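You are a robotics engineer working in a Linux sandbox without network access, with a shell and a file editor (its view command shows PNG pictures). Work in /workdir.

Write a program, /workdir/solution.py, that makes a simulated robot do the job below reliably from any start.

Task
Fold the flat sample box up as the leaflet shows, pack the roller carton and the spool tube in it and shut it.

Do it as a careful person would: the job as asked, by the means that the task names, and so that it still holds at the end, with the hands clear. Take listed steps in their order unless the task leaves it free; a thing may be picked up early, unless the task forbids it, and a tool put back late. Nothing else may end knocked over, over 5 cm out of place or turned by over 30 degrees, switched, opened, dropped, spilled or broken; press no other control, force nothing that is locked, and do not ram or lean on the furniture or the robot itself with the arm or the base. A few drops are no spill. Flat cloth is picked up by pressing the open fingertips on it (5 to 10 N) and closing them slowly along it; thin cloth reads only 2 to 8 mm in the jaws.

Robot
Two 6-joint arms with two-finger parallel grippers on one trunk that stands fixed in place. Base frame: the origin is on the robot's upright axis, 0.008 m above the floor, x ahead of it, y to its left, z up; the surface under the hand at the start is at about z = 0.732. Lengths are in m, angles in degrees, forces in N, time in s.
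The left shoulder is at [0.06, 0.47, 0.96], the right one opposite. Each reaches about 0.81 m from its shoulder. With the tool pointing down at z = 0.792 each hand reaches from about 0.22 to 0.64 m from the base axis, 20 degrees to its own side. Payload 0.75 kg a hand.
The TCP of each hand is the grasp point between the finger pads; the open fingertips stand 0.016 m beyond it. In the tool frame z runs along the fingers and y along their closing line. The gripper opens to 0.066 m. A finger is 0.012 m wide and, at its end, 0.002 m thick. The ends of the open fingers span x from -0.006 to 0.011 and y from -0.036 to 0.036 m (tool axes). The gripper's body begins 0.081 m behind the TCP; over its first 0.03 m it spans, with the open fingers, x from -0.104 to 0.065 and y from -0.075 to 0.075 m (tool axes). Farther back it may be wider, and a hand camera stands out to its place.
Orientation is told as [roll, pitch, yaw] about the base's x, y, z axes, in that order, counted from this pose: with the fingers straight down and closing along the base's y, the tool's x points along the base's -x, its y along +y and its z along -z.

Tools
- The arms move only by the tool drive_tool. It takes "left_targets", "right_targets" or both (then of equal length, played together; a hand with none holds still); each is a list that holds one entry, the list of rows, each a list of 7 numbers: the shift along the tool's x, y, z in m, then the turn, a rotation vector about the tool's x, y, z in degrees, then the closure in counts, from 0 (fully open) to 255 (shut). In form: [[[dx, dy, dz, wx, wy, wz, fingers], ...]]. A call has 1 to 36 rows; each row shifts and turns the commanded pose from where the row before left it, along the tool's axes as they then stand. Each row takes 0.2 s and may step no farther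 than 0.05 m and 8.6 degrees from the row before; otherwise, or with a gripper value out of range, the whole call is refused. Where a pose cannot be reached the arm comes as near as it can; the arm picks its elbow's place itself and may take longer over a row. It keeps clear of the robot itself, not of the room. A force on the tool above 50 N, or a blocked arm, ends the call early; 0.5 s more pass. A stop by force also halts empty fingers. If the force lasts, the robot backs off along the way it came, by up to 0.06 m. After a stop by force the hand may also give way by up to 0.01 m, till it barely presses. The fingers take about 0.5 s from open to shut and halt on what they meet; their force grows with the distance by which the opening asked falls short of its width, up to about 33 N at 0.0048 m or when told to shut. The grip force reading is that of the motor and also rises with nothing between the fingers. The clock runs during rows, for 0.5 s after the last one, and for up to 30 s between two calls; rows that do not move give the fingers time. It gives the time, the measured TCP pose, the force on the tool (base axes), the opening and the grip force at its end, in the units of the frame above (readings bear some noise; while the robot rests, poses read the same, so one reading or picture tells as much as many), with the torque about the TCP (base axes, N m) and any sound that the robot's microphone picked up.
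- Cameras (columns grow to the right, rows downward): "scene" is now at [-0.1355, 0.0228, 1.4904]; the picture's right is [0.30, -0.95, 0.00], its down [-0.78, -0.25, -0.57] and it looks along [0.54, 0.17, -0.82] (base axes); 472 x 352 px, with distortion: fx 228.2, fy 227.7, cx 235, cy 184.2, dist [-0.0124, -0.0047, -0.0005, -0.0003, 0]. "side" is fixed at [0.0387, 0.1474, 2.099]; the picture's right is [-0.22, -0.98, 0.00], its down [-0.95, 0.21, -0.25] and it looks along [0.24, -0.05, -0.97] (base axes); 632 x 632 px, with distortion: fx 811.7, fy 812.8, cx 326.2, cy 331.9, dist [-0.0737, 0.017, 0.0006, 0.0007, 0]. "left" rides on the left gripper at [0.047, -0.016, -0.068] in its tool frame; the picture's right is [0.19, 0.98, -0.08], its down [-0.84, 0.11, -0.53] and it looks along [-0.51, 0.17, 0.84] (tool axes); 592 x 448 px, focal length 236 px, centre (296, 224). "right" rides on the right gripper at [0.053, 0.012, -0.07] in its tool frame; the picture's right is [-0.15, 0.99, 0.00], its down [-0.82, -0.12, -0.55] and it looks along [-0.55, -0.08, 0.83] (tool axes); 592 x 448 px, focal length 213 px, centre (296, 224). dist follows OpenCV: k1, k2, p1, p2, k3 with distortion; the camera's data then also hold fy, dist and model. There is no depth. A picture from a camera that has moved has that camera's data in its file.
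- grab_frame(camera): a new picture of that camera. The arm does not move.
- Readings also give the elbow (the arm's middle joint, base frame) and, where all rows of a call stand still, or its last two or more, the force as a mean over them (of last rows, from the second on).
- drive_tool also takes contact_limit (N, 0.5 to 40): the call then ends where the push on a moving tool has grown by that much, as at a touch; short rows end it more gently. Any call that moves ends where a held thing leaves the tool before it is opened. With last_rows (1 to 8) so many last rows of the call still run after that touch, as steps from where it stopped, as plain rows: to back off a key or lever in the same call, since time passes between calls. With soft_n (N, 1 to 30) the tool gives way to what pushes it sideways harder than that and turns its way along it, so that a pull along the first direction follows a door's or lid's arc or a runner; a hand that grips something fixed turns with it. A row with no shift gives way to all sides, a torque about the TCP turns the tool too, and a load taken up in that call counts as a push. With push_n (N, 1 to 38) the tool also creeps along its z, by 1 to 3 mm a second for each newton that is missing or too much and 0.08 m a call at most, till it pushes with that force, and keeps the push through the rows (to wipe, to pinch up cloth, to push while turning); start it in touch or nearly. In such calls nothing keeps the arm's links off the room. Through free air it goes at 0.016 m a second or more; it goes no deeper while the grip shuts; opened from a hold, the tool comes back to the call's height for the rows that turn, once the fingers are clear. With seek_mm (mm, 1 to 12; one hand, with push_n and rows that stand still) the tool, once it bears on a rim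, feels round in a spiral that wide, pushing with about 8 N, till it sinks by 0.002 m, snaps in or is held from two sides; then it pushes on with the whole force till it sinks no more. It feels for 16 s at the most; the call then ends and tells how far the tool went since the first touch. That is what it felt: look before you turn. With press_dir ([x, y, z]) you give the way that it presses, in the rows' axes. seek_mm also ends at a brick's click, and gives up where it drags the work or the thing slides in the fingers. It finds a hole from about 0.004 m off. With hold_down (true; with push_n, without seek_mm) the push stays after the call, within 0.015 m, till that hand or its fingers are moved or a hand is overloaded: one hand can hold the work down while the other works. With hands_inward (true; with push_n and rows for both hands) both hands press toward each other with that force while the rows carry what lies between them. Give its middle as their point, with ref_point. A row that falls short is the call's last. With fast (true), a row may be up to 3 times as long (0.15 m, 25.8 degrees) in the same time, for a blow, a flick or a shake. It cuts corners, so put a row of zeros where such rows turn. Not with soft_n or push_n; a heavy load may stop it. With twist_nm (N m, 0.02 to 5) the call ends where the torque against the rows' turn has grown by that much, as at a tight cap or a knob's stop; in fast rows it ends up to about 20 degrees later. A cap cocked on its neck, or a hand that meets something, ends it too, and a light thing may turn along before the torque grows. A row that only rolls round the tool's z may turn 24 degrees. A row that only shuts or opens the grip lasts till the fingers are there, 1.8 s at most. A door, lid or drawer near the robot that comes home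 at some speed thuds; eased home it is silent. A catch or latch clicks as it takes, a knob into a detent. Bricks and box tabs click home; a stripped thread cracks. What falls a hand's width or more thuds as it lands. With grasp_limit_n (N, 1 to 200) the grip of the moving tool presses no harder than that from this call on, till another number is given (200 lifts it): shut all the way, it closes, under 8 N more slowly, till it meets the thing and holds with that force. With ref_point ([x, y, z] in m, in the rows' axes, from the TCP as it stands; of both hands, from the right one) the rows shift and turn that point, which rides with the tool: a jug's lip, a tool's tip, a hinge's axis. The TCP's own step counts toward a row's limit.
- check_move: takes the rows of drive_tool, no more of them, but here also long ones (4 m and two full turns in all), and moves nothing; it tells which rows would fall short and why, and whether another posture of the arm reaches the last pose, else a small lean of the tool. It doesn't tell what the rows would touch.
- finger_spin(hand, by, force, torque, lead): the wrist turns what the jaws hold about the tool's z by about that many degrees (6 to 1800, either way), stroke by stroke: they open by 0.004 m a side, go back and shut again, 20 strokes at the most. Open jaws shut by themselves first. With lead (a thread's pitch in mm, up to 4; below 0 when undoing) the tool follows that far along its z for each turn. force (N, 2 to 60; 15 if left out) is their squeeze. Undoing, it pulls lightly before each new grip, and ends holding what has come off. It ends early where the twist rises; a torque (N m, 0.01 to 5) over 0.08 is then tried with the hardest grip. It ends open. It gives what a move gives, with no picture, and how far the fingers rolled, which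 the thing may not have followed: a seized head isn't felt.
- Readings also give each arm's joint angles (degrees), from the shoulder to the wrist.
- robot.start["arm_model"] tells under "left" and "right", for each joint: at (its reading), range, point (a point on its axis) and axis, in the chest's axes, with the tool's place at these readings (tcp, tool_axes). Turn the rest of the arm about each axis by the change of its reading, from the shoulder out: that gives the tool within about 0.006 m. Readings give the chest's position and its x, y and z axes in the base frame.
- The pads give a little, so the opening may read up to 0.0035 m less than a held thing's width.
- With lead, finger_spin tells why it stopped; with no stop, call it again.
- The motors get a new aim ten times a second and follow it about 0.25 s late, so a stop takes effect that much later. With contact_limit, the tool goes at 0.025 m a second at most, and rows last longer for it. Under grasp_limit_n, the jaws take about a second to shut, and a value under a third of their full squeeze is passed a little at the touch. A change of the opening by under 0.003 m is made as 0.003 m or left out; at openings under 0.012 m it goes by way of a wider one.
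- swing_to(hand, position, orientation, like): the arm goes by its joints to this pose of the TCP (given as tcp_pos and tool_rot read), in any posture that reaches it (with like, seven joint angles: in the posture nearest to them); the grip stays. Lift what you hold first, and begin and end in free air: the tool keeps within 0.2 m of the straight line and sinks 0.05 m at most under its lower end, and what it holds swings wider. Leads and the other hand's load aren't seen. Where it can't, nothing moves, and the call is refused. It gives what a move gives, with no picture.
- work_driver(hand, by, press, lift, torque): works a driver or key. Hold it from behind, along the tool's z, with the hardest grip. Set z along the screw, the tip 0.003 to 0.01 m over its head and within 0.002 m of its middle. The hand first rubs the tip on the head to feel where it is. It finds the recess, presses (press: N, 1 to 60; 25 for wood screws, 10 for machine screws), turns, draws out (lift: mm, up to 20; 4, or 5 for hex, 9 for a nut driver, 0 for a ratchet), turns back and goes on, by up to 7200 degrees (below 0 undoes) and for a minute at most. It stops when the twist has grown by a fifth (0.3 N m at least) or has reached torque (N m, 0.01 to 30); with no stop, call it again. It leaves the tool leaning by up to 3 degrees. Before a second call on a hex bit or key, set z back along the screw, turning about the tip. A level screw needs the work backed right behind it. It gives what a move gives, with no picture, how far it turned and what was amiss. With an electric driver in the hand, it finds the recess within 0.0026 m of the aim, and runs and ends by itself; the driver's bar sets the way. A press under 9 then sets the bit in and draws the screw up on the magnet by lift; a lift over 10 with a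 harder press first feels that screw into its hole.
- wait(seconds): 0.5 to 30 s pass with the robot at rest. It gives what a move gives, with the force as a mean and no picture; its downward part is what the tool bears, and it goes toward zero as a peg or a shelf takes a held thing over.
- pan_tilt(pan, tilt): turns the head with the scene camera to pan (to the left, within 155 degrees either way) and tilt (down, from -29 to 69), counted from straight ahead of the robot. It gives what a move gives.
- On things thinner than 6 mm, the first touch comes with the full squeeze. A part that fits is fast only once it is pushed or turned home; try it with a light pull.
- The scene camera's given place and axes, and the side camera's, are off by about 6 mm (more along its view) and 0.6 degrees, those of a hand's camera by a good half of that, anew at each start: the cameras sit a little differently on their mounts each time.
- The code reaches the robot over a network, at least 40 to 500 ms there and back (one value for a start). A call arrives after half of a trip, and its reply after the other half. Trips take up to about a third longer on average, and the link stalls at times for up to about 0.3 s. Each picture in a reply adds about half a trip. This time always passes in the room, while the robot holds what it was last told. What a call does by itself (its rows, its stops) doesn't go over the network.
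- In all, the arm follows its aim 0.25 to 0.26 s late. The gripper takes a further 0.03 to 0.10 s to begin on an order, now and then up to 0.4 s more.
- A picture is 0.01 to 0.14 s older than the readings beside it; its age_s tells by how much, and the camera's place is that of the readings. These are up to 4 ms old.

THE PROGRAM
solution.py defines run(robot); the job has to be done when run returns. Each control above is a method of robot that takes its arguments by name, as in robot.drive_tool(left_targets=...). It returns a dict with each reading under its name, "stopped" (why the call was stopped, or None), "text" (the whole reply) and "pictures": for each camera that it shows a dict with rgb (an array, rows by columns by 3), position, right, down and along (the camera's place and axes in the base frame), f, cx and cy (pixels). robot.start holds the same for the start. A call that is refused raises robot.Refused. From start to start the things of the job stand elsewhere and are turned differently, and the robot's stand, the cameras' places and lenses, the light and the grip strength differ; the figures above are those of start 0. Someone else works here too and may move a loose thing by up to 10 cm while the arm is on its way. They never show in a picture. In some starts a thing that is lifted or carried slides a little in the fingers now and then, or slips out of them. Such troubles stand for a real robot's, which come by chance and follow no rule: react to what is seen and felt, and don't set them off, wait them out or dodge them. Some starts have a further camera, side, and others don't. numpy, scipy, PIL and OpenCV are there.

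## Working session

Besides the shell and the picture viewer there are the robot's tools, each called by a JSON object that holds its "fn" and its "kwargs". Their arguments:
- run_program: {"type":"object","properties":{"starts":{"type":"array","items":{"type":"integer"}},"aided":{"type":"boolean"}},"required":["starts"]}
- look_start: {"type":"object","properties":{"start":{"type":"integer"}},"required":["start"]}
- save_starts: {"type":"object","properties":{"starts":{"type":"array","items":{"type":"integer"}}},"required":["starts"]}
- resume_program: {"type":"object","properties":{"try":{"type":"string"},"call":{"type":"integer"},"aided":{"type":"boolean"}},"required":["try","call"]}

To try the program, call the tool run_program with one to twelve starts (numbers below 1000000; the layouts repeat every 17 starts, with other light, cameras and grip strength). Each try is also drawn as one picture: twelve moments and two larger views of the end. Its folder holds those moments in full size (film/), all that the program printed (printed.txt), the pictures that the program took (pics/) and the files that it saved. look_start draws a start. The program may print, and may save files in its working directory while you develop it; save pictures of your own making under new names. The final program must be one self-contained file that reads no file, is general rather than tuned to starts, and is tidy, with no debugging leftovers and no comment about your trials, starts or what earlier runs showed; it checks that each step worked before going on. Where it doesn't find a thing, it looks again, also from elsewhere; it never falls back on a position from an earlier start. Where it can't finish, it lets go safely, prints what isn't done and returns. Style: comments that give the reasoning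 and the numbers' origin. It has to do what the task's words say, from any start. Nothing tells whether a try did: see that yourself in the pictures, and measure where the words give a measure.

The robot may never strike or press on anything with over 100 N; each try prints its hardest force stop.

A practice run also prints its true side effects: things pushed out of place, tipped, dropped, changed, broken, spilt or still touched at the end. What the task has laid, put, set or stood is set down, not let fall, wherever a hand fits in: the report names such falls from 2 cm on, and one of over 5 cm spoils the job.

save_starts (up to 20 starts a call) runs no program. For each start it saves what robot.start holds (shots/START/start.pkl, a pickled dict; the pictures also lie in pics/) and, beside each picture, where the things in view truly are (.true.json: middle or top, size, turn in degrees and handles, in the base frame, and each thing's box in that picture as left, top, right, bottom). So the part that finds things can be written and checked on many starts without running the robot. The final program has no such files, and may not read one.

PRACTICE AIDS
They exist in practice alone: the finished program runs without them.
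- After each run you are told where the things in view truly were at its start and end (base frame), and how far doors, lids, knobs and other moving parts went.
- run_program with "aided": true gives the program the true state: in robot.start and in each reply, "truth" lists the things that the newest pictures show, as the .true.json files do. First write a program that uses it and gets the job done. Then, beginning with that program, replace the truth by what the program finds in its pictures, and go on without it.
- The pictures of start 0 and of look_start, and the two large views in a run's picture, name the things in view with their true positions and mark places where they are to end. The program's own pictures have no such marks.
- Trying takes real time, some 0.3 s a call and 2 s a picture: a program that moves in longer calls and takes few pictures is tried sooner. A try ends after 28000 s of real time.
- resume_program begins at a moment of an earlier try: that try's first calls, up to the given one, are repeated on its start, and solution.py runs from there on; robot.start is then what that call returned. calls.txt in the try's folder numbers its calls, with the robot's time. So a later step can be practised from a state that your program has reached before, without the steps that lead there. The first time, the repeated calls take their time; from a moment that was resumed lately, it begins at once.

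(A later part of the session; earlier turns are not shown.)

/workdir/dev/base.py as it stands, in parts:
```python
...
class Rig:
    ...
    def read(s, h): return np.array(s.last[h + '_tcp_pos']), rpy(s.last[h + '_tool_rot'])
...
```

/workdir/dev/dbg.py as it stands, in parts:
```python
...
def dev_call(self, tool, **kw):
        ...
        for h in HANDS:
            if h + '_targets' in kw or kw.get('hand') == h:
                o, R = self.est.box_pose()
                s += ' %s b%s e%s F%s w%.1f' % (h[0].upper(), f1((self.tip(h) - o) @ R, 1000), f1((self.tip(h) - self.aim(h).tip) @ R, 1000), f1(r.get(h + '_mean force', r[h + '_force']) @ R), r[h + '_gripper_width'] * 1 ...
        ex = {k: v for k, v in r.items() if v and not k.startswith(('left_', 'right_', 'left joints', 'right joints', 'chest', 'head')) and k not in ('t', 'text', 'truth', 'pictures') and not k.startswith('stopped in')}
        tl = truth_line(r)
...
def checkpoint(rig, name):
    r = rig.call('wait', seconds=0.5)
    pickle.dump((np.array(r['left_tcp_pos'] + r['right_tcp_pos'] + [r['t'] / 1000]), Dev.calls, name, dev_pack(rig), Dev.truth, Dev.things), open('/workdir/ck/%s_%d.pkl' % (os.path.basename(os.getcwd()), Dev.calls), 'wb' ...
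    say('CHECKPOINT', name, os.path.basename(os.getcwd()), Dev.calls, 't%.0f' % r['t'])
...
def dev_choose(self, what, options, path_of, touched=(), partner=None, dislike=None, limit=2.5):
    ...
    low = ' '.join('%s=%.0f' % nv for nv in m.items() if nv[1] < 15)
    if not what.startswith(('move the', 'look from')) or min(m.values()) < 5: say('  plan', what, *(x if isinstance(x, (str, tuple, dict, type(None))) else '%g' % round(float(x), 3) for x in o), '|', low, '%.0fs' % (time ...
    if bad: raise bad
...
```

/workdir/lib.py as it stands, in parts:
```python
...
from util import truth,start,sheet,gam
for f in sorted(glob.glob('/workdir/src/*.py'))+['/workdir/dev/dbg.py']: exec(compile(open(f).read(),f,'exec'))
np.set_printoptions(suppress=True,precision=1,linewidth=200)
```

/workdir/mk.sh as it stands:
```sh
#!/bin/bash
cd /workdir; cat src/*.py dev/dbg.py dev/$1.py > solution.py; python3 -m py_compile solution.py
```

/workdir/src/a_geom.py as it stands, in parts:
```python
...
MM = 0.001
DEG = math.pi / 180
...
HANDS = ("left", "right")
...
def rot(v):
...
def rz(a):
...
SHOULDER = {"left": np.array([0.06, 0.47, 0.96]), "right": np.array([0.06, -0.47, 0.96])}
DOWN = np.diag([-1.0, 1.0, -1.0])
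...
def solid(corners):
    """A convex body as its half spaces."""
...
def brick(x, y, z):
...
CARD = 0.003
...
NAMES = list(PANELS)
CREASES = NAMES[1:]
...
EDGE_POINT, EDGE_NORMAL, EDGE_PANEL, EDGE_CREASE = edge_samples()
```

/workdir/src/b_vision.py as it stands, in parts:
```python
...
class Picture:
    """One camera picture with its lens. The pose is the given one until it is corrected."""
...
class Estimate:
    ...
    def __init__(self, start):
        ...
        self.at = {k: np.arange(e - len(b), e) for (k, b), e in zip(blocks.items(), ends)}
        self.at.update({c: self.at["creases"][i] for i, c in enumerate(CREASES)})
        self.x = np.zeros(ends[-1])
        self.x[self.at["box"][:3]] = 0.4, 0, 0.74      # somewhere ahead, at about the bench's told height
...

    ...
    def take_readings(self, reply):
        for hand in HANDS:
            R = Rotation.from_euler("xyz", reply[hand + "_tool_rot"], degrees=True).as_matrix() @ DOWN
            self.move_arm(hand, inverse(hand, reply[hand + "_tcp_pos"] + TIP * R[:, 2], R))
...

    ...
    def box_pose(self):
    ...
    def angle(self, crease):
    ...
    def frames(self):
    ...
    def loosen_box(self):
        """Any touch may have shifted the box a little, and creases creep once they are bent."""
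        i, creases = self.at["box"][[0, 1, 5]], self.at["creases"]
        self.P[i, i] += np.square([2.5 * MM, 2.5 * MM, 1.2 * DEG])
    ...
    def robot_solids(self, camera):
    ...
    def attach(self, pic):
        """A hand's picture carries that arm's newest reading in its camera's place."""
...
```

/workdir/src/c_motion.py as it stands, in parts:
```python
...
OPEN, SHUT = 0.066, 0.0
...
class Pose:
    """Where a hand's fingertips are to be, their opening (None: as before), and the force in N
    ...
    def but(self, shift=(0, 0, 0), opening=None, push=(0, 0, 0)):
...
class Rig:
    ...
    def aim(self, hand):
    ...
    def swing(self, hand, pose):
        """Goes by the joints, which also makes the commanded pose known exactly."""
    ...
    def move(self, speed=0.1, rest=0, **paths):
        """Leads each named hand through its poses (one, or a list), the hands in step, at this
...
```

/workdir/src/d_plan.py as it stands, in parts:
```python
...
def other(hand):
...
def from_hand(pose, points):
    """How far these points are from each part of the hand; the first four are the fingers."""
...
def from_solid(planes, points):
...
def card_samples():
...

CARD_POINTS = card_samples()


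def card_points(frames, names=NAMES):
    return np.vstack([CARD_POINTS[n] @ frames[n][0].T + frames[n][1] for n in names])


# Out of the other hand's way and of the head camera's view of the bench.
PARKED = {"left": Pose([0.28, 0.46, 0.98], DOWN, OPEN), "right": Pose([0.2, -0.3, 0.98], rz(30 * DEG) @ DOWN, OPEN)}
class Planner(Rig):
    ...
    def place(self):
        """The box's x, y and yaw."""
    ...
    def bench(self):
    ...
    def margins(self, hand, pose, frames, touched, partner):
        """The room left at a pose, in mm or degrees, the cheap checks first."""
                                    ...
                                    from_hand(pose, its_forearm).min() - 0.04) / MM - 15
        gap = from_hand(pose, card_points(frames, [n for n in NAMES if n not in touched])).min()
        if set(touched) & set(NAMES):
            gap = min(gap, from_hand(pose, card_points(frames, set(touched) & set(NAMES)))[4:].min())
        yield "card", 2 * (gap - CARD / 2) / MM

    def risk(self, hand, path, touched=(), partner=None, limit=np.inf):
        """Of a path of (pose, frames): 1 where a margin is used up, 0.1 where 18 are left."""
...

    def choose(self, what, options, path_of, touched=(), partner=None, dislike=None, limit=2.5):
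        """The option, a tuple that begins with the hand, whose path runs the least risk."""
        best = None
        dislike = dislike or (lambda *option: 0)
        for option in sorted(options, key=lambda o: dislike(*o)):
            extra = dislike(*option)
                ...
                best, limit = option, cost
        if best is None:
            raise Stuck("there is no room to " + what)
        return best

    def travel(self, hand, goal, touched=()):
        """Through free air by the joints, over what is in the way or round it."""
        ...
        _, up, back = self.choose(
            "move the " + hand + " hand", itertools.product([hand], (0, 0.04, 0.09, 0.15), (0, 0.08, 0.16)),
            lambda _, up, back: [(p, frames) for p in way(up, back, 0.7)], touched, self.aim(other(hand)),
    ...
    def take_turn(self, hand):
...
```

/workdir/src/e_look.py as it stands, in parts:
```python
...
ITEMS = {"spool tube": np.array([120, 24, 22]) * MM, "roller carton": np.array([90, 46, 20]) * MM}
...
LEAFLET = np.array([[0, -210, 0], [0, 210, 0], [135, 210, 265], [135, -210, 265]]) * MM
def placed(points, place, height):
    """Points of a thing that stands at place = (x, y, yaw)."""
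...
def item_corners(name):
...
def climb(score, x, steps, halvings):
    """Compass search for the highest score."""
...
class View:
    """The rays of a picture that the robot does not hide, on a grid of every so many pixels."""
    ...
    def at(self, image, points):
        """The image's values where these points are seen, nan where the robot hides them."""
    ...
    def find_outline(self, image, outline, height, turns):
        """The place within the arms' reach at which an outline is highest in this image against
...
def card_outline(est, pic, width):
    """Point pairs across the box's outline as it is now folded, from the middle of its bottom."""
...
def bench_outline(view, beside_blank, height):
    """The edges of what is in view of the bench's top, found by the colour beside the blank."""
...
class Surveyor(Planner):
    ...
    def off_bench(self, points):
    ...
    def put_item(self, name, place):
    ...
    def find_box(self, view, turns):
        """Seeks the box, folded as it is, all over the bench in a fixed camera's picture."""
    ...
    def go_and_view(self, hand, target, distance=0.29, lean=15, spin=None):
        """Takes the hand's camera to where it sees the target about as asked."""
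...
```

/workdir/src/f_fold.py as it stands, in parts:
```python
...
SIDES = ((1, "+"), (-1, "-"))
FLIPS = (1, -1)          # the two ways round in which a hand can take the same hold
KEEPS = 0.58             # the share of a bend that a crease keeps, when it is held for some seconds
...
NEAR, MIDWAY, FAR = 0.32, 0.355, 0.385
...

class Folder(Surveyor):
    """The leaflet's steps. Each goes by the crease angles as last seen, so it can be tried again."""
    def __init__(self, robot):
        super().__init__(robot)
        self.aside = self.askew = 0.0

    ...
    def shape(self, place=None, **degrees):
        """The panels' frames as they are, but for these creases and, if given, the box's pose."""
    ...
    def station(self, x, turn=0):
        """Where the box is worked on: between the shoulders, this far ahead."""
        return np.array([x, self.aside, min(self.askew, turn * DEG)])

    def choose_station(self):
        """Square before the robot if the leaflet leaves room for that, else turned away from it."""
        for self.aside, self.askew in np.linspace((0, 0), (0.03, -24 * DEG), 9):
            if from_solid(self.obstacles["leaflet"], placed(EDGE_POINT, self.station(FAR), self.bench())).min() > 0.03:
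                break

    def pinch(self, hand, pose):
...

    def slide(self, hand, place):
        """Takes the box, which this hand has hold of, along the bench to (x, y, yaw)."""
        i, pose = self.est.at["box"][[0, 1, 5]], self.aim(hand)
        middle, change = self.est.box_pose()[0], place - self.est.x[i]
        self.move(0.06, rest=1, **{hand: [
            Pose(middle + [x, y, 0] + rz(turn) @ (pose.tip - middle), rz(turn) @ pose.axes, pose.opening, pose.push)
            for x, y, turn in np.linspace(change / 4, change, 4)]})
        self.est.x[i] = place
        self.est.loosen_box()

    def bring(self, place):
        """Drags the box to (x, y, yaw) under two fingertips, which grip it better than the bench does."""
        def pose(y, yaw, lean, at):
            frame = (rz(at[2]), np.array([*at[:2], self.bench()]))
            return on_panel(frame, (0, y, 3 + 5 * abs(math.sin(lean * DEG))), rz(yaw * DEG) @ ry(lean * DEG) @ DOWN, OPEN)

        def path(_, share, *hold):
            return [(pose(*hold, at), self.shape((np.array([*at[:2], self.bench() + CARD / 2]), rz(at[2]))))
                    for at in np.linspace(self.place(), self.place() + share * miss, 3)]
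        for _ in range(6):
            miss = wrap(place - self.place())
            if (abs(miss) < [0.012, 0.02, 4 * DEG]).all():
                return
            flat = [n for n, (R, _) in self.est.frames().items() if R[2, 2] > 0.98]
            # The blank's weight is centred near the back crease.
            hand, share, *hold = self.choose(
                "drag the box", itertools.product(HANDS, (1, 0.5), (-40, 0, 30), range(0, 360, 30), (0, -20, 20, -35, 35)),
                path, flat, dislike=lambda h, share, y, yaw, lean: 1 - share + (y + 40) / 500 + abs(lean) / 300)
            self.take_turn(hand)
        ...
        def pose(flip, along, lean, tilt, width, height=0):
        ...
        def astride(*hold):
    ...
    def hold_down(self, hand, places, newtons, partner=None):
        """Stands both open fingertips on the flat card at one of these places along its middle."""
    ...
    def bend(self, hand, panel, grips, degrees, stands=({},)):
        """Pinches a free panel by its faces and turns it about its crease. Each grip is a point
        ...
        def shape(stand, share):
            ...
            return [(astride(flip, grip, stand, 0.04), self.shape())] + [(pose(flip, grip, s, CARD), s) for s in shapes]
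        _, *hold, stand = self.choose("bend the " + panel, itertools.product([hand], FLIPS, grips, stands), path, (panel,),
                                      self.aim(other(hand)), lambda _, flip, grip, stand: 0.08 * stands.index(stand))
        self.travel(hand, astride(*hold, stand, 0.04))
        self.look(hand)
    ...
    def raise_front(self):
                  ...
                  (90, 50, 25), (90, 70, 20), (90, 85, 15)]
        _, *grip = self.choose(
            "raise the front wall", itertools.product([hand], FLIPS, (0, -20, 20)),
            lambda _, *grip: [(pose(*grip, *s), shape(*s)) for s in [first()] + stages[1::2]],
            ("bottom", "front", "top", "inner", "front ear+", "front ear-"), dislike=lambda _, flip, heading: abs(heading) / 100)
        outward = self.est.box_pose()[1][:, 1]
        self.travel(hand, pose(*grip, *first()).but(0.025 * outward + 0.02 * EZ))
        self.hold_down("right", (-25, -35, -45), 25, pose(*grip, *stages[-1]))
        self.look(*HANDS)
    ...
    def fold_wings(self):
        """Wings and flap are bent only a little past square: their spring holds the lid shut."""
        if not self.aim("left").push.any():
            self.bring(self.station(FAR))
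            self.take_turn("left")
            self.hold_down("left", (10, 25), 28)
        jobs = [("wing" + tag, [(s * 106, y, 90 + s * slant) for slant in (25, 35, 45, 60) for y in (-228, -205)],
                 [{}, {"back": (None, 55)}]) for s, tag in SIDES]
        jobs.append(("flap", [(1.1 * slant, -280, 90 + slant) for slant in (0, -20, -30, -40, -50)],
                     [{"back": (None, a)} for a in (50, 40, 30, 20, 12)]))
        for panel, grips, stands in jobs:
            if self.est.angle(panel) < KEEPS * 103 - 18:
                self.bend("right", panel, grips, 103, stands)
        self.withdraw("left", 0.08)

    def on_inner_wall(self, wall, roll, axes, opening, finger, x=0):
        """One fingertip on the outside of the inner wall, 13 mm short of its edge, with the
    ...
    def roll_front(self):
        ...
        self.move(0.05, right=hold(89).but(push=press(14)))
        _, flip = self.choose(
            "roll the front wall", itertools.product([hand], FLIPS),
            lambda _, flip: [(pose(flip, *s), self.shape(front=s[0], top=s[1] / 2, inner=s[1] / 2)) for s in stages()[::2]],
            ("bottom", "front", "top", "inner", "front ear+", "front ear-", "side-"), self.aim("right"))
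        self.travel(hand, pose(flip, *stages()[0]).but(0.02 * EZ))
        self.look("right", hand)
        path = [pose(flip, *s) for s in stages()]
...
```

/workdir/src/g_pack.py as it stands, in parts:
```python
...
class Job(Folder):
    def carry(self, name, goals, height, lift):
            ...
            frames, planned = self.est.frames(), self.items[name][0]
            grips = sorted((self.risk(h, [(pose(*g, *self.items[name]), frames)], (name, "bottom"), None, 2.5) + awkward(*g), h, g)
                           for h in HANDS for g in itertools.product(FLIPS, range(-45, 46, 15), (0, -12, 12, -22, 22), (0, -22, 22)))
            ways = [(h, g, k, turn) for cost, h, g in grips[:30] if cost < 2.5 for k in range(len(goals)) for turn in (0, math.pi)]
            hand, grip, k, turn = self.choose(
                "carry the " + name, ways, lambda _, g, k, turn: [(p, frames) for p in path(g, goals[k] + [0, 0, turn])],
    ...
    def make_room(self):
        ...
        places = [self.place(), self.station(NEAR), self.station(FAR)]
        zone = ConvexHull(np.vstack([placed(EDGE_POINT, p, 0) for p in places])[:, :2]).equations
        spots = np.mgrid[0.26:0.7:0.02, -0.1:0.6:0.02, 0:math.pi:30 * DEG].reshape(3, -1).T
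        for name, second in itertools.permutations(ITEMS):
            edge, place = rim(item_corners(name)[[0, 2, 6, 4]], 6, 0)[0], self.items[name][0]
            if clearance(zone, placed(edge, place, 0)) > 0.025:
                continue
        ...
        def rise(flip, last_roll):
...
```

```bash
cd /workdir && python3 - <<'P'
s=open('src/d_plan.py').read()
s=s.replace('''        gap = from_hand(pose, card_points(frames, [n for n in NAMES if n not in touched])).min()
        if set(touched) & set(NAMES):
            gap = min(gap, from_hand(pose, card_points(frames, set(touched) & set(NAMES)))[4:].min())
        yield "card", 2 * (gap - CARD / 2) / MM
''','''        gaps = from_hand(pose, card_points(frames))
        gaps[:4, np.isin(CARD_PANEL, [i for i, name in enumerate(NAMES) if name in touched])] = np.inf
        yield "card", 2 * (gaps.min() - CARD / 2) / MM
''')
s=s.replace('''CARD_POINTS = card_samples()


def card_points(frames, names=NAMES):
    return np.vstack([CARD_POINTS[n] @ frames[n][0].T + frames[n][1] for n in names])
''','''CARD_POINTS = card_samples()
CARD_PANEL = np.repeat(range(len(NAMES)), [len(CARD_POINTS[name]) for name in NAMES])


def card_points(frames):
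    return np.vstack([CARD_POINTS[name] @ frames[name][0].T + frames[name][1] for name in NAMES])
''')
open('src/d_plan.py','w').write(s)
P
cat util.py lib.py | head -60
cat > dry.py <<'P'
"""dry.py start... : kinematic dry run; things are found in the start's own scene picture, creases go as expected"""
import sys,glob,pickle,time,traceback
src=''.join(open(f).read() for f in sorted(glob.glob('/workdir/src/*.py')))
open('/workdir/v/dry_src.py','w').write(src); exec(compile(src,'/workdir/v/dry_src.py','exec'))
from util import truth
V='-v' in sys.argv
class Fake:
    class Refused(Exception): pass
    def __init__(s,i):
        s.start=pickle.load(open('/workdir/shots/%d/start.pkl'%i,'rb')); s.r={k:v for k,v in s.start.items() if k not in('pictures','truth')}; s.r['stopped']=None; s.n=0; s.t=0; s.width=CARD
    def reply(s): s.n+=1; s.t+=.8; return dict(s.r)
    def swing_to(s,hand,position,orientation,like): s.r[hand+'_tcp_pos']=position; s.r[hand+'_tool_rot']=orientation; return s.reply()
    def wait(s,seconds): s.t+=seconds; return s.reply()
    def pan_tilt(s,**k): return s.reply()
    def drive_tool(s,**k):
        assert len({len(k[h+'_targets'][0]) for h in HANDS if h+'_targets' in k})==1
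        for h in HANDS:
            if h+'_targets' not in k: continue
            p=np.array(s.r[h+'_tcp_pos']); R=Rotation.from_euler('xyz',s.r[h+'_tool_rot'],degrees=True).as_matrix()@DOWN
            for row in k[h+'_targets'][0]:
                if np.linalg.norm(row[:3])>.05 or np.linalg.norm(row[3:6])>8.6: raise s.Refused('row %.3f %.1f'%(np.linalg.norm(row[:3]),np.linalg.norm(row[3:6])))
                p=p+R@row[:3]; R=R@rot(np.array(row[3:6])*DEG)
            s.t+=.2*len(k[h+'_targets'][0])
            s.r[h+'_tcp_pos']=p.tolist(); s.r[h+'_tool_rot']=Rotation.from_matrix(R@DOWN).as_euler('xyz',degrees=True).tolist()
            s.r[h+'_gripper_width']=max(OPEN*(1-row[6]/255),s.width)
        return s.reply()
class Dry(Job):
    pics=0
    def view(s,c): s.pics+=1
    def look(s,*c): s.pics+=len(c)
    def try_fit(s,v): return True
    def match_silhouettes(s,*a): pass
    def find_item(s,n,v): return True
    def calibrate(s,hand,ways):
        s.take_turn(hand)
        for way in ways:
            middle,axes=s.est.box_pose(); s.go_and_view(hand,middle+axes[:,1]*(.04 if hand=='left' else -.07),*way); s.pics+=1
    def carry(s,name,*a):
        s.robot.width=ITEMS[name][1]
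        try: Job.carry(s,name,*a)
        finally: s.robot.width=CARD
    def survey(s):
        pic=Picture('scene',s.robot.start['pictures']['scene']); s.est.attach(pic); view=View(pic,s.est.robot_solids('scene'),2)
        assert s.find_box(view,range(-180,180,6)) and Job.try_fit(s,[view])
        view=View(pic,s.est.robot_solids('scene'),2)
        foot,_=view.find_outline(view.pic.light/0.4,functools.partial(rim,LEAFLET,10),s.bench(),range(-90,91,6))
        s.obstacles['leaflet']=solid(placed(np.r_[LEAFLET,LEAFLET[:2]+[.19,0,0]],foot,s.bench()))
        s.bench_edges=bench_outline(view,placed(card_outline(s.est,view.pic,.025)[1],s.place(),s.bench()),s.bench())
        for n in ITEMS: t=s.T[n]; s.put_item(n,np.array([*t['centre'][:2],t['yaw']*DEG]))
        for h in HANDS: s.swing(h,PARKED[h])
        s.calibrate('left',[(0.32,15,0),(0.24,30,-60),(0.22,15,30)])
    def choose(s,what,options,path_of,touched=(),partner=None,dislike=None,limit=2.5):
        t0=time.process_time(); options=list(options)
        try: o=Job.choose(s,what,options,path_of,touched,partner,dislike,limit); bad=''
        except Stuck: o=Job.choose(s,what,options,path_of,touched,partner,dislike,1e12); bad='NO ROOM'
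        m={}
        for p,f in path_of(*o):
            for n,v in s.margins(o[0],p,f,touched,partner): m[n]=min(m.get(n,99),v)
        if bad or min(m.values())<(0 if not V else 5) or V and not what.startswith(('move the','look from')):
            print('  ',s.k,bad,what,*(x if isinstance(x,(str,tuple,dict,type(None))) else '%g'%round(float(x),3) for x in o),'|',*('%s=%.0f'%nv for nv in m.items() if nv[1]<(15 if V else 5)),'%.0fs'%(time.process_time()-t0),flush=True)
        return o
for i in [int(a) for a in sys.argv[1:] if a.isdigit()]:
    t0=time.process_time(); job=Dry(Fake(i)); job.T=truth(i); print('START',i)
    for job.k,(name,step) in enumerate(job.steps()):
        try: step()
        except (Stuck,Fake.Refused) as e: print('  ',job.k,'STUCK',e,'>'.join(f.name for f in traceback.extract_tb(sys.exc_info()[2])[1:])); job.let_go()
        except Exception: print(traceback.format_exc()[-800:]); break
    job.let_go(); print('   calls',job.robot.n,'pics',job.pics,'t %.0f cpu %.0f'%(job.robot.t,time.process_time()-t0),'station',round(job.aside,3),round(job.askew/DEG),flush=True)
P
timeout 550 python3 dry.py 15 -v
```

```text
import pickle,json,glob,sys
import numpy as np, cv2
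def truth(i):
    th={}
    for f in glob.glob(f'shots/{i}/pics/*.true.json'):
        for t in json.load(open(f))['things']:
            t.pop('box',None); th[t['name']]=t
    return th
def start(i): return pickle.load(open(f'shots/{i}/start.pkl','rb'))
def project(p,P):
    P=np.asarray(P,float); d=P-np.asarray(p['position'])
    z=d@np.asarray(p['along']); x=d@np.asarray(p['right'])/z; y=d@np.asarray(p['down'])/z
    if 'dist' in p:
        k1,k2,p1,p2,k3=p['dist']; r2=x*x+y*y; k=1+k1*r2+k2*r2*r2+k3*r2**3
        x,y=x*k+2*p1*x*y+p2*(r2+2*x*x), y*k+p1*(r2+2*y*y)+2*p2*x*y
    return np.stack([p['f']*x+p['cx'],p.get('fy',p['f'])*y+p['cy']],-1)
def sheet(ims,path,cols=3,w=592):
    out=[]
    for im in ims:
        h=int(w*448/592); s=min(w/im.shape[1],h/im.shape[0]); r=cv2.resize(im,None,fx=s,fy=s,interpolation=cv2.INTER_AREA if s<1 else cv2.INTER_CUBIC)
        c=np.zeros((h,w,3),np.uint8); c[:min(h,r.shape[0]),:min(w,r.shape[1])]=r[:h,:w]; out.append(c)
    while len(out)%cols: out.append(np.zeros_like(out[0]))
    cv2.imwrite(path,np.vstack([np.hstack(out[i:i+cols]) for i in range(0,len(out),cols)]))
def gam(im,g=0.6): return (255*(im/255.)**g).astype(np.uint8)
import glob,pickle,sys,json,time
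from util import truth,start,sheet,gam
for f in sorted(glob.glob('/workdir/src/*.py'))+['/workdir/dev/dbg.py']: exec(compile(open(f).read(),f,'exec'))
np.set_printoptions(suppress=True,precision=1,linewidth=200)
START 15
   1  drag the box right 1 -40 0 -20 | 0s
   2  lever up the side+ left 46 1 -50 0 | 0s
   2  lever up the side+ left 46 1 -25 -10 | 0s
   2  take a side left -1 0 10 | 0s
   3  lever up the side- left 40 -1 50 0 | deck=11 0s
   3  lever up the side- left 46 -1 25 10 | bench=15 deck=11 1s
   3  take a side left 1 0 -20 | 0s
   4  hold the box down left 150 240 0 | 0s
   4  bend the back ear+ right 1 (116, -105, 165) {'side+': (85, 85)} | 0s
   4  bend the back ear- right 1 (-116, -105, 0) {'side-': (95, 88)} | other hand=8 0s
   5  hold the box down right -190 45 0 | 0s
   5  bend the front ear+ left -1 (116, 105, 195) {'side+': (85, 85)} | 0s
   5  bend the front ear- left -1 (-116, 105, 0) {'side-': (95, 88)} | 0s
   6  lever up the inner left 40 -1 0 0 | 0s
   6  lever up the inner left 40 -1 0 0 | 0s
   6  raise the front wall left 1 -20 | spool tube=10 0s
   6  hold the box down right -45 330 25 | other hand=11 1s
   7  take a side right -1 -20 -30 | other hand=12 card=3 0s
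   7  roll the front wall left -1 | wrist=2 deck=13 0s
   7  move the left hand left 0 0 | wrist=4 0s
   7 STUCK the front stays at 50 degrees lock_front>roll_front>require
   8  lever up the flap right 46 -1 0 0 | 0s
   8  raise the back right 1 -10 | wrist=12 0s
   8  hold the box down left -10 195 35 | other hand=5 card=10 0s
   8  move the left hand left 0 0 | deck=-4 0s
   9  bend the wing+ right 1 (106, -205, 115) {} | 0s
   9  bend the wing- right -1 (-106, -228, 55) {} | wrist=9 other hand=3 0s
   9  bend the flap right -1 (-22.0, -280, 70) {'back': (None, 12)} | wrist=13 other hand=4 0s
   10  carry the spool tube left (1, 15, 0, 0) 0 3.142 | reach=14 card=13 0s
   11 NO ROOM carry the roller carton left (1, 0, 0, 0) 0 3.142 | spool tube=6 card=-8 0s
   12 NO ROOM take a side left -1 20 -45 | card=-10 0s
   12  raise the lid right 1 45 | 0s
   12  reach the near wing left -1 5 | 0s
   12  tuck the flap in left 1 -15 | other hand=15 0s
   12  back the box right 1 50 | 0s
   calls 240 pics 110 t 854 cpu 21 station 0.0 0
```

```bash
cd /workdir && sed -i "s/s.r\['stopped'\]=None;/s.r['stopped']=None; s.r['heard']='click';/" dry.py && (timeout 570 python3 dry.py 0 1 2 3 4 5 6 7 > v/d1.txt 2>&1 & timeout 570 python3 dry.py 8 9 10 11 12 13 14 15 16 > v/d2.txt 2>&1; wait); cat v/d1.txt v/d2.txt | cut -c1-130 | awk '/START|calls/{printf "%s%s", $0, (/calls/?"\n":" "); next} {k=$0; gsub(/[-0-9.]+/,"",k); if(c[k]++<3 || /STUCK/) printf "\n%s", $0}'
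```

```text
START 0 
   9  bend the wing+ right 1 (106, -228, 115) {} | leaflet=-4 0s
   9  move the right hand right 0.04 0 | leaflet=-4 0s   calls 243 pics 111 t 864 cpu 21 station 0.0 0
START 1 
   9  bend the wing+ right 1 (106, -228, 115) {} | leaflet=-4 0s
   9  move the right hand right 0 0.08 | leaflet=-4 0s   calls 256 pics 117 t 895 cpu 21 station 0.0 0
START 2 
   1 NO ROOM carry the spool tube right (-1, 30, 12, 0) 9 3.142 | reach=-32 2s   calls 259 pics 117 t 905 cpu 22 station 0.0 0
START 3 
   8 NO ROOM raise the back right 1 0 | reach=-61 wrist=-1 deck=-13 0s
   8 NO ROOM move the right hand right 0 0 | deck=-16 0s
   9 NO ROOM bend the wing- right -1 (-106, -228, 65) {} | other hand=-9 0s
   9  bend the flap right 1 (0.0, -280, 90) {'back': (None, 12)} | other hand=-2 0s   calls 252 pics 114 t 864 cpu 19 station 0.03 -24
START 4 
   9  bend the wing- right -1 (-106, -228, 55) {} | deck=-0 0s   calls 250 pics 114 t 884 cpu 21 station 0.0 0
START 5 
   1 NO ROOM carry the roller carton right (1, -45, 22, -22) 13 0 | reach=-69 2s
   1  move the right hand right 0.09 0.08 | reach=-5 0s
   7 STUCK there is no room to roll the front wall lock_front>roll_front>choose>choose
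   8 NO ROOM raise the back right 1 0 | reach=-51 wrist=0 0s
   9 NO ROOM bend the wing+ right -1 (106, -228, 115) {} | wrist=-6 0s
   9  move the right hand right 0.04 0.08 | wrist=-6 0s
   9 NO ROOM bend the wing- right -1 (-106, -228, 65) {} | deck=-1 other hand=-7 0s
   9  bend the flap right 1 (0.0, -280, 90) {'back': (None, 12)} | other hand=-2 0s
   12 NO ROOM take a side left -1 20 30 | card=-13 0s   calls 241 pics 109 t 842 cpu 22 station 0.022 -18
START 6    calls 258 pics 117 t 893 cpu 20 station 0.0 0
START 7    calls 248 pics 114 t 869 cpu 19 station 0.0 0
START 8    calls 257 pics 117 t 894 cpu 21 station 0.0 0
START 9    calls 259 pics 117 t 906 cpu 21 station 0.0 0
START 10    calls 250 pics 114 t 885 cpu 20 station 0.0 0
START 11    calls 258 pics 117 t 904 cpu 21 station 0.0 0
START 12    calls 258 pics 117 t 902 cpu 20 station 0.0 0
START 13 
   9  bend the wing- right -1 (-106, -228, 55) {} | deck=-5 0s   calls 251 pics 114 t 893 cpu 20 station 0.0 0
START 14    calls 241 pics 111 t 847 cpu 19 station 0.0 0
START 15    calls 239 pics 111 t 845 cpu 19 station 0.0 0
START 16    calls 249 pics 114 t 872 cpu 20 station 0.0 0
```

```bash
cd /workdir && cat > plan.py <<'P'
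import sys
ids=[int(a) for a in sys.argv[1:]]; sys.argv=sys.argv[:1]
exec(open('dry.py').read())
from util import sheet
ims=[]
for i in ids:
    job=Dry(Fake(i)); job.T=truth(i); job.k=0; job.survey(); job.choose_station()
    im=np.full((448,592,3),255,np.uint8); px=lambda p: np.int32(np.c_[296-np.atleast_2d(p)[:,1]*440,448-np.atleast_2d(p)[:,0]*440])
    v,u=np.mgrid[:448,:592]; im[job.off_bench(np.stack([(448-v)/440,(296-u)/440],-1))<0]=225
    for k in np.arange(-.6,1.01,.1): cv2.line(im,*map(tuple,px([[0,k],[1,k]])),(200,200,200)); cv2.line(im,*map(tuple,px([[k,-1],[k,1]])),(200,200,200))
    cv2.line(im,*map(tuple,px([[.17,-1],[.17,1]])),(0,0,0))
    for z,c in ((.01,(0,0,160)),):
        im[(from_solid(job.obstacles['leaflet'],np.stack([(448-v)/440,(296-u)/440,0*u+job.bench()+z],-1).reshape(-1,3))<0).reshape(448,592)]=c
    for place,c in ((job.place(),(0,100,180)),(job.station(FAR),(0,160,0))):
        for q in px(placed(EDGE_POINT,place,0)): im[q[1].clip(0,447),q[0].clip(0,591)]=c
    for n in ITEMS: cv2.fillPoly(im,[cv2.convexHull(px(placed(item_corners(n),*job.items[n])))],(255,0,0))
    for h in HANDS: cv2.circle(im,tuple(px(SHOULDER[h])[0]),5,(0,0,0),-1)
    cv2.putText(im,str(i),(5,25),0,1,(0,0,0),2); ims.append(im)
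    print(i,'leaflet gap',[round(from_solid(job.obstacles['leaflet'],placed(EDGE_POINT,(FAR,0,0),job.bench())).min()*1000)],end='; ')
sheet(ims,'v/a.png',3,480)
P
python3 plan.py 0 1 2 3 5 12
```

```text
0 leaflet gap [55]; 1 leaflet gap [57]; 2 leaflet gap [70]; 3 leaflet gap [28]; 5 leaflet gap [0]; 12 leaflet gap [42]; 
```

View /workdir/v/a.png

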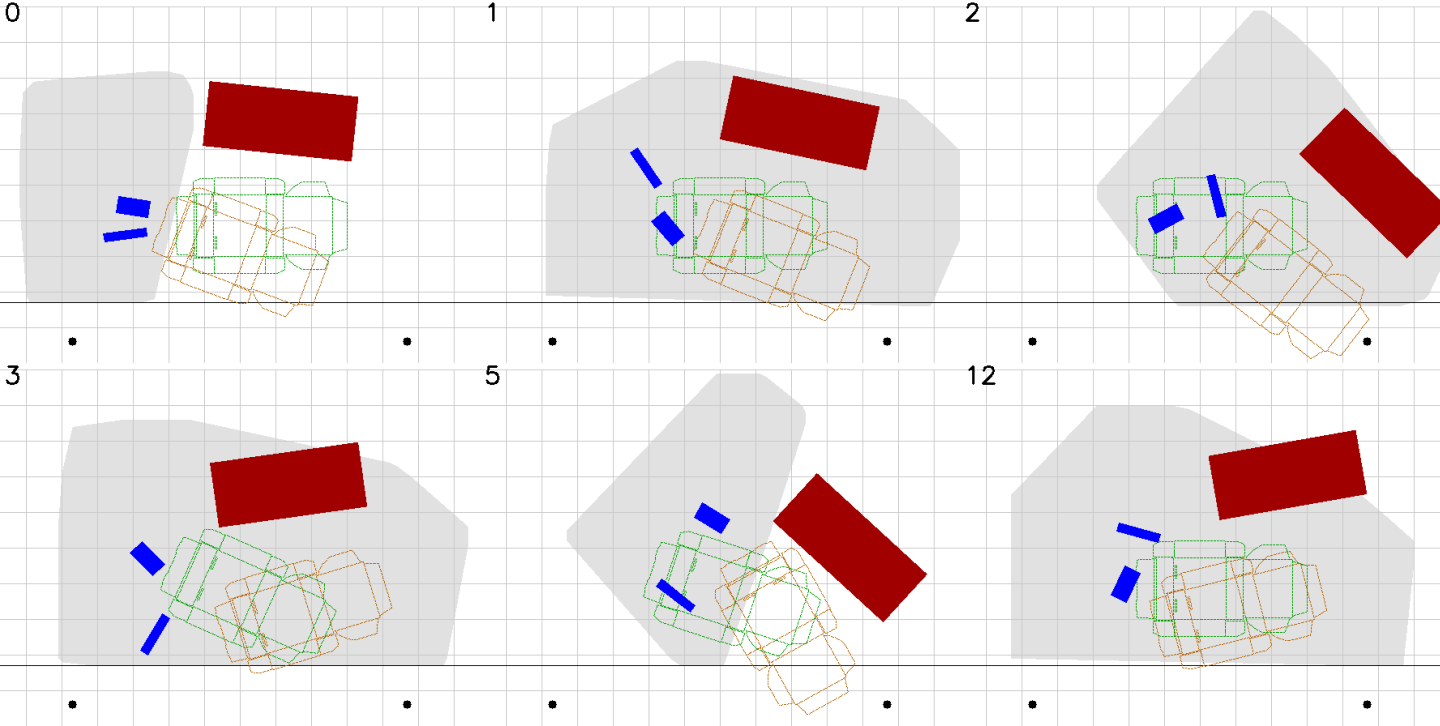

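```bash
cd /workdir && python3 - <<'P'
s=open('dry.py').read()
s=s.replace("    def view(s,c)","    def choose_station(s):\n        import os\n        Job.choose_station(s)\n        if 'ST' in os.environ: s.aside,s.askew=np.array(eval(os.environ['ST']))*[1,DEG]\n    def view(s,c)")
open('dry.py','w').write(s)
P
for st in 0.03,0 0.05,0 0.03,-6 0.05,-6; do (ST=$st python3 dry.py 5 | grep -v "^   1[012]\? " | cut -c1-120 > v/d_$st.txt) & [ $st = 0.05,0 ] && wait; done; wait; cat v/d_0*.txt; grep -h "^   1[012]\? " v/d1.txt v/d2.txt | cut -c1-110 | sort | uniq -c | sort -k2,2n | awk '{k=$2 $3 $4 $5 $6 $7; if(c[k]++<5) print}'
```

```text
START 5
   7 NO ROOM roll the front wall left -1 | wrist=-7 0s
   7  move the left hand left 0 0 | wrist=-5 0s
   8 NO ROOM raise the back right 1 -20 | reach=-13 wrist=-5 0s
   9 NO ROOM bend the wing+ right 1 (106, -228, 115) {} | leaflet=-28 0s
   9 NO ROOM move the right hand right 0.04 0 | leaflet=-25 0s
   9  bend the wing- right -1 (-106, -228, 65) {'back': (None, 55)} | deck=-1 0s
   calls 253 pics 114 t 900 cpu 24 station 0.03 -6
START 5
   7  roll the front wall left -1 | wrist=-1 0s
   7  move the left hand left 0 0 | wrist=-0 0s
   9 NO ROOM bend the wing+ right 1 (106, -205, 115) {} | leaflet=-28 0s
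   9 NO ROOM move the right hand right 0.04 0 | leaflet=-28 0s
   9  bend the wing- right -1 (-106, -228, 65) {} | wrist=-4 0s
   9  move the right hand right 0.09 0 | wrist=-0 0s
   calls 253 pics 114 t 903 cpu 25 station 0.03 0
START 5
   7 STUCK there is no room to roll the front wall lock_front>roll_front>choose>choose
   8 NO ROOM raise the back right 1 -10 | reach=-51 0s
   8 NO ROOM move the left hand left 0.04 0 | deck=-17 0s
   9 NO ROOM bend the wing+ right 1 (106, -228, 115) {} | leaflet=-20 0s
   9 NO ROOM move the right hand right 0.04 0 | leaflet=-20 0s
   9  bend the wing- right -1 (-106, -228, 65) {} | deck=-1 0s
   calls 238 pics 109 t 836 cpu 23 station 0.05 -6
START 5
   7  roll the front wall left -1 | wrist=-2 0s
   7  move the left hand left 0 0 | wrist=-2 0s
   8 NO ROOM raise the back right 1 -20 | reach=-20 wrist=1 0s
   9 NO ROOM bend the wing+ right 1 (106, -205, 115) {} | leaflet=-16 0s
   9 NO ROOM move the right hand right 0.04 0 | leaflet=-16 0s
   9  bend the wing- right -1 (-106, -228, 65) {} | wrist=-3 0s
   9  move the right hand right 0.09 0 | wrist=-0 0s
   calls 253 pics 114 t 898 cpu 24 station 0.05 0
      1    1  move the right hand right 0.09 0.08 | reach=-5 0s
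      1    1 NO ROOM carry the roller carton right (1, -45, 22, -22) 13 0 | reach=-69 2s
      1    1 NO ROOM carry the spool tube right (-1, 30, 12, 0) 9 3.142 | reach=-32 2s
      1    12 NO ROOM take a side left -1 20 30 | card=-13 0s
```

```bash
cd /workdir && python3 - <<'P'
import re
def sub(f,a,b,n=1):
    s=open(f).read(); assert s.count(a)>=1,(f,a); open(f,'w').write(s.replace(a,b))
open('ed.py','w').write('''def sub(f,a,b):
    f='/workdir/'+{'a':'src/a_geom.py','b':'src/b_vision.py','c':'src/c_motion.py','d':'src/d_plan.py','e':'src/e_look.py','f':'src/f_fold.py','g':'src/g_pack.py'}.get(f,f)
    s=open(f).read(); assert s.count(a)==1,(f,s.count(a),a); open(f,'w').write(s.replace(a,b))
''')
from ed import sub
sub('f','self.aside = self.askew = 0.0','self.aside = 0.0')
sub('f','min(self.askew, turn * DEG)','turn * DEG')
sub('f','''        """Square before the robot if the leaflet leaves room for that, else turned away from it."""
        for self.aside, self.askew in np.linspace((0, 0), (0.03, -24 * DEG), 9):
            if from_solid(self.obstacles["leaflet"], placed(EDGE_POINT, self.station(FAR), self.bench())).min() > 0.03:
                break
''','''        """Square before the robot, or as little aside as keeps the blank 20 mm off the leaflet."""
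        def room(aside):
            return min(from_solid(self.obstacles["leaflet"], placed(EDGE_POINT, (FAR, aside, 0), self.bench())).min(), 0.02)
        self.aside = max(np.arange(-8, 9) * 0.005, key=lambda aside: room(aside) - abs(aside) / 4)
''')
sub('g','''            grips = sorted((self.risk(h, [(pose(*g, *self.items[name]), frames)], (name, "bottom"), None, 2.5) + awkward(*g), h, g)
                           for h in HANDS for g in itertools.product(FLIPS, range(-45, 46, 15), (0, -12, 12, -22, 22), (0, -22, 22)))
            ways = [(h, g, k, turn) for cost, h, g in grips[:30] if cost < 2.5 for k in range(len(goals)) for turn in (0, math.pi)]
''','''            grips = {h: sorted((self.risk(h, [(pose(*g, *self.items[name]), frames)], (name, "bottom"), None, 2.5) + awkward(*g), g)
                               for g in itertools.product(FLIPS, range(-45, 46, 15), (0, -12, 12, -22, 22), (0, -22, 22)))
                     for h in HANDS}
            ways = [(h, g, k, turn) for h in HANDS for cost, g in grips[h][:20] if cost < 2.5
                    for k in range(len(goals)) for turn in (0, math.pi)]
''')
sub('f','''        if not self.aim("left").push.any():
            self.bring(self.station(FAR))
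            self.take_turn("left")
            self.hold_down("left", (10, 25), 28)
        jobs = [("wing" + tag, [(s * 106, y, 90 + s * slant) for slant in (25, 35, 45, 60) for y in (-228, -205)],
                 [{}, {"back": (None, 55)}]) for s, tag in SIDES]
        jobs.append(("flap", [(1.1 * slant, -280, 90 + slant) for slant in (0, -20, -30, -40, -50)],
                     [{"back": (None, a)} for a in (50, 40, 30, 20, 12)]))
        for panel, grips, stands in jobs:
            if self.est.angle(panel) < KEEPS * 103 - 18:
                self.bend("right", panel, grips, 103, stands)
''','''        if not self.aim("left").push.any():
            self.bring(self.station(FAR))
            self.take_turn("left")
            self.hold_down("left", (10, 25), 28)
        jobs = [("wing" + tag, [(s * 106, y, 90 + s * slant) for slant in (25, 35, 45, 60) for y in (-228, -205)],
                 [{}, {"back": (None, 55)}]) for s, tag in SIDES]
        jobs.append(("flap", [(1.1 * slant, -280, 90 + slant) for slant in (0, -20, -30, -40, -50)],
                     [{"back": (None, a)} for a in (50, 40, 30, 20, 12)]))
        for panel, grips, stands in jobs:
            if self.est.angle(panel) < KEEPS * 103 - 18:
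                if panel != "flap":
                    self.slide("left", self.station(NEAR) if panel == "wing+" else self.station(FAR + 0.005))
                self.bend("right", panel, grips, 103, stands)
''')
s=open('dry.py').read(); s=s.replace("s.aside,s.askew=np.array(eval(os.environ['ST']))*[1,DEG]","s.aside=eval(os.environ['ST'])").replace(",round(job.askew/DEG)",""); open('dry.py','w').write(s)
P
cat > dryall.sh <<'P'
#!/bin/bash
cd /workdir; (timeout 570 python3 dry.py 0 1 2 3 4 5 6 7 > v/d1.txt 2>&1 & timeout 570 python3 dry.py 8 9 10 11 12 13 14 15 16 > v/d2.txt 2>&1; wait); cat v/d1.txt v/d2.txt | cut -c1-130 | awk '/START/{s=$2; next} /calls/{next} {print s ":" $0}'
P
chmod +x dryall.sh; ./dryall.sh; python3 -c "
from util import *
m=start(0)['arm_model']['left']
print([ (j['range']) for j in m['joints']] if 'joints' in m else m.keys())"
```

```text
4:   9  bend the wing- right -1 (-106, -228, 55) {} | deck=-0 0s
5:   1 NO ROOM carry the roller carton right (1, -45, -22, 0) 10 0 | reach=-19 wrist=3 1s
5:   1  move the right hand right 0 0 | wrist=-2 0s
5:   7  roll the front wall left -1 | wrist=-2 0s
5:   7  move the left hand left 0 0 | wrist=-1 0s
5:   8 NO ROOM raise the back right 1 -20 | reach=-11 wrist=2 0s
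5:   9  bend the wing- right -1 (-106, -228, 65) {} | wrist=-3 0s
5:   9  move the right hand right 0.09 0 | wrist=-0 0s
13:   9  bend the wing- right -1 (-106, -228, 55) {} | deck=-5 0s
dict_keys(['at', 'range', 'point', 'axis', 'slides', 'tcp', 'tool_axes'])
```

```bash
cd /workdir && python3 -c "
from util import *
print(start(0)['arm_model']['left']['range'])" && python3 - <<'P'
from ed import sub
sub('d','''    def choose(self, what, options, path_of, touched=(), partner=None, dislike=None, limit=2.5):
        """The option, a tuple that begins with the hand, whose path runs the least risk."""
        best = None
        dislike = dislike or (lambda *option: 0)
''','''    def safest(self, options, path_of, touched, partner, dislike, limit):
        """The option, a tuple that begins with the hand, whose path runs the least risk; and that risk."""
        best = None
        dislike = dislike or (lambda *option: 0)
''')
sub('d','''        if best is None:
            raise Stuck("there is no room to " + what)
''','''        return best, limit

    def choose(self, what, options, path_of, touched=(), partner=None, dislike=None, limit=2.5):
        best, _ = self.safest(options, path_of, touched, partner, dislike, limit)
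        if best is None:
            raise Stuck("there is no room to " + what)
''')
sub('f','''    def slide(self, hand, place):
        """Takes the box, which this hand has hold of, along the bench to (x, y, yaw)."""
        i, pose = self.est.at["box"][[0, 1, 5]], self.aim(hand)
        middle, change = self.est.box_pose()[0], place - self.est.x[i]
        self.move(0.06, rest=1, **{hand: [
            Pose(middle + [x, y, 0] + rz(turn) @ (pose.tip - middle), rz(turn) @ pose.axes, pose.opening, pose.push)
            for x, y, turn in np.linspace(change / 4, change, 4)]})
        self.est.x[i] = place
        self.est.loosen_box()
''','''    def slide(self, hand, place):
        """Takes the box, which this hand has hold of, along the bench to (x, y, yaw)."""
        here = self.place()
        if not np.allclose(place, here):
            self.move(0.06, rest=1, **{hand: [carried(self.aim(hand), here, at) for at in np.linspace(here, place, 5)[1:]]})
            self.est.x[self.est.at["place"]] = place
            self.est.loosen_box()

    def arrange(self, what, options, path_of, touched, holding, dislike=None):
        """Chooses a way of doing a step, together with the place nearby to which the holding
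        hand had best slide the box for it."""
        options, here, least = list(options), self.place(), 1e9

        def ease(place):
            nonlocal least
            self.est.x[self.est.at["place"]] = place
            card = card_points(self.est.frames())
            cost = 4 * np.linalg.norm((place - here) * [1, 1, 0.25]) + sum(
                math.exp(1 - from_solid(planes, card).min() / (6 * MM)) for planes in self.obstacles.values())
            cost += self.safest(options, path_of, touched, holding and carried(holding, here, place), dislike, least + 0.01 - cost)[1]
            least = min(least, cost)
            return -cost
        try:
            place = self.est.x[self.est.at["place"]] = climb(ease, here, [0.012, 0.012, 4 * DEG], 1)[0]
            return place, *self.choose(what, options, path_of, touched, holding and carried(holding, here, place), dislike)[1:]
        finally:
            self.est.x[self.est.at["place"]] = here
''')
sub('f','''class Folder(Surveyor):''','''def carried(pose, here, there):
    """The pose of a hand that goes with the box from one place to another."""
    turn = rz(there[2] - here[2])
    return Pose([*there[:2], 0] + turn @ (pose.tip - [*here[:2], 0]), turn @ pose.axes, pose.opening, turn @ pose.push)


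class Folder(Surveyor):''')
sub('f','''        _, *hold, stand = self.choose("bend the " + panel, itertools.product([hand], FLIPS, grips, stands), path, (panel,),
                                      self.aim(other(hand)), lambda _, flip, grip, stand: 0.08 * stands.index(stand))
''','''        place, *hold, stand = self.arrange("bend the " + panel, itertools.product([hand], FLIPS, grips, stands), path, (panel,),
                                           self.aim(other(hand)), lambda _, flip, grip, stand: 0.08 * stands.index(stand))
        self.slide(other(hand), place)
''')
sub('f','''                if panel != "flap":
                    self.slide("left", self.station(NEAR) if panel == "wing+" else self.station(FAR + 0.005))
''','')
sub('f','''        _, *grip = self.choose(
            "raise the back", itertools.product([hand], FLIPS, (0, -10, -20, -30, -40)),
            lambda _, *grip: [(astride(*grip), self.shape())] + [(pose(*grip, *s), shape(*s[:3])) for s in rise + fall],
            ("lid", "flap"), dislike=lambda _, flip, slant: abs(slant) / 200)
        self.travel(hand, astride(*grip).but(-0.04 * astride(*grip).axes[:, 2]))
        self.hold_down("left", (-10, 10), 28, pose(*grip, *rise[-1]))
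''','''        place, *grip = self.arrange(
            "raise the back", itertools.product([hand], FLIPS, (0, -10, -20, -30, -40)),
            lambda _, *grip: [(astride(*grip), self.shape())] + [(pose(*grip, *s), shape(*s[:3])) for s in rise + fall],
            ("lid", "flap"), None, lambda _, flip, slant: abs(slant) / 200)
        self.take_turn("left")
        self.hold_down("left", (-10, 10), 28, pose(*grip, *rise[-1]))
        self.slide("left", place)
        self.travel(hand, astride(*grip).but(-0.04 * astride(*grip).axes[:, 2]))
''')
sub('f','''        _, flip = self.choose(
            "roll the front wall",''','''        place, flip = self.arrange(
            "roll the front wall",''')
sub('f','''"side-"), self.aim("right"))
''','''"side-"), self.aim("right"))
        self.slide("right", place)
''')
sub('b','''        self.at.update({c: self.at["creases"][i] for i, c in enumerate(CREASES)})
''','''        self.at.update({c: self.at["creases"][i] for i, c in enumerate(CREASES)}, place=self.at["box"][[0, 1, 5]])
''')
for f in ('src/b_vision.py','src/d_plan.py','src/e_look.py'):
    s=open(f).read(); s=s.replace('place=self.at["box"][[0, 1, 5]]','@@').replace('at["box"][[0, 1, 5]]','at["place"]').replace('@@','place=self.at["box"][[0, 1, 5]]'); open(f,'w').write(s)
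sub('g','''        zone = ConvexHull(np.vstack([placed(EDGE_POINT, p, 0) for p in places])[:, :2]).equations
''','''        # The hand that raises the front needs 50 mm of clear bench before the inner wall's edge.
        needed = np.r_[EDGE_POINT, brick((-40, 40), (225,), (0,))]
        zone = ConvexHull(np.vstack([placed(needed if k else EDGE_POINT, p, 0) for k, p in enumerate(places)])[:, :2]).equations
''')
sub('g','placed(edge, place, 0)) > 0.025','placed(edge, place, 0)) > 0.015')
P
./dryall.sh
```

```text
[[-175.0, 175.0], [-104.0, 70.0], [0.0, 0.0], [2.0, 178.0], [-175.0, 175.0], [-105.0, 126.0], [-175.0, 175.0]]
2:   12  take a side left 1 20 -45 | deck=-1 0s
4:   9  bend the wing- right -1 (-106, -228, 55) {} | deck=-0 0s
5:   7  roll the front wall left -1 | wrist=-3 0s
5:   7  move the left hand left 0 0 | wrist=-3 0s
5:   9  bend the wing- right -1 (-106, -228, 65) {} | deck=-1 0s
5:   11 NO ROOM carry the roller carton right (1, -30, 0, -22) 0 0 | reach=-10 spool tube=2 card=3 0s
5:   12 NO ROOM take a side left -1 20 20 | deck=-9 card=-15 0s
6:   12 NO ROOM take a side left -1 20 20 | card=-15 0s
9:   12  take a side left 1 20 -45 | deck=-1 0s
11:   12  take a side left 1 20 -45 | deck=-1 0s
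13:   9  bend the wing- right -1 (-106, -228, 55) {} | deck=-5 0s
14:   12  take a side left 1 20 -45 | deck=-1 0s
```

```bash
cd /workdir && python3 - <<'P'
from ed import sub
sub('f','''                self.bend("right", panel, grips, 103, stands)
''','''                self.bend("right", panel, grips, 103, stands)
        self.slide("left", np.array([FAR, 0, -6 * DEG]))
''')
sub('g','self.slide("left", self.station(MIDWAY, -18))','self.slide("left", np.array([MIDWAY, 0, -18 * DEG]))')
sub('f','''    def station(self, x, turn=0):''','''    def station(self, x):''')
sub('f','np.array([x, self.aside, turn * DEG])','np.array([x, self.aside, 0])')
P
./mk.sh full
```

```text
(no output)
```

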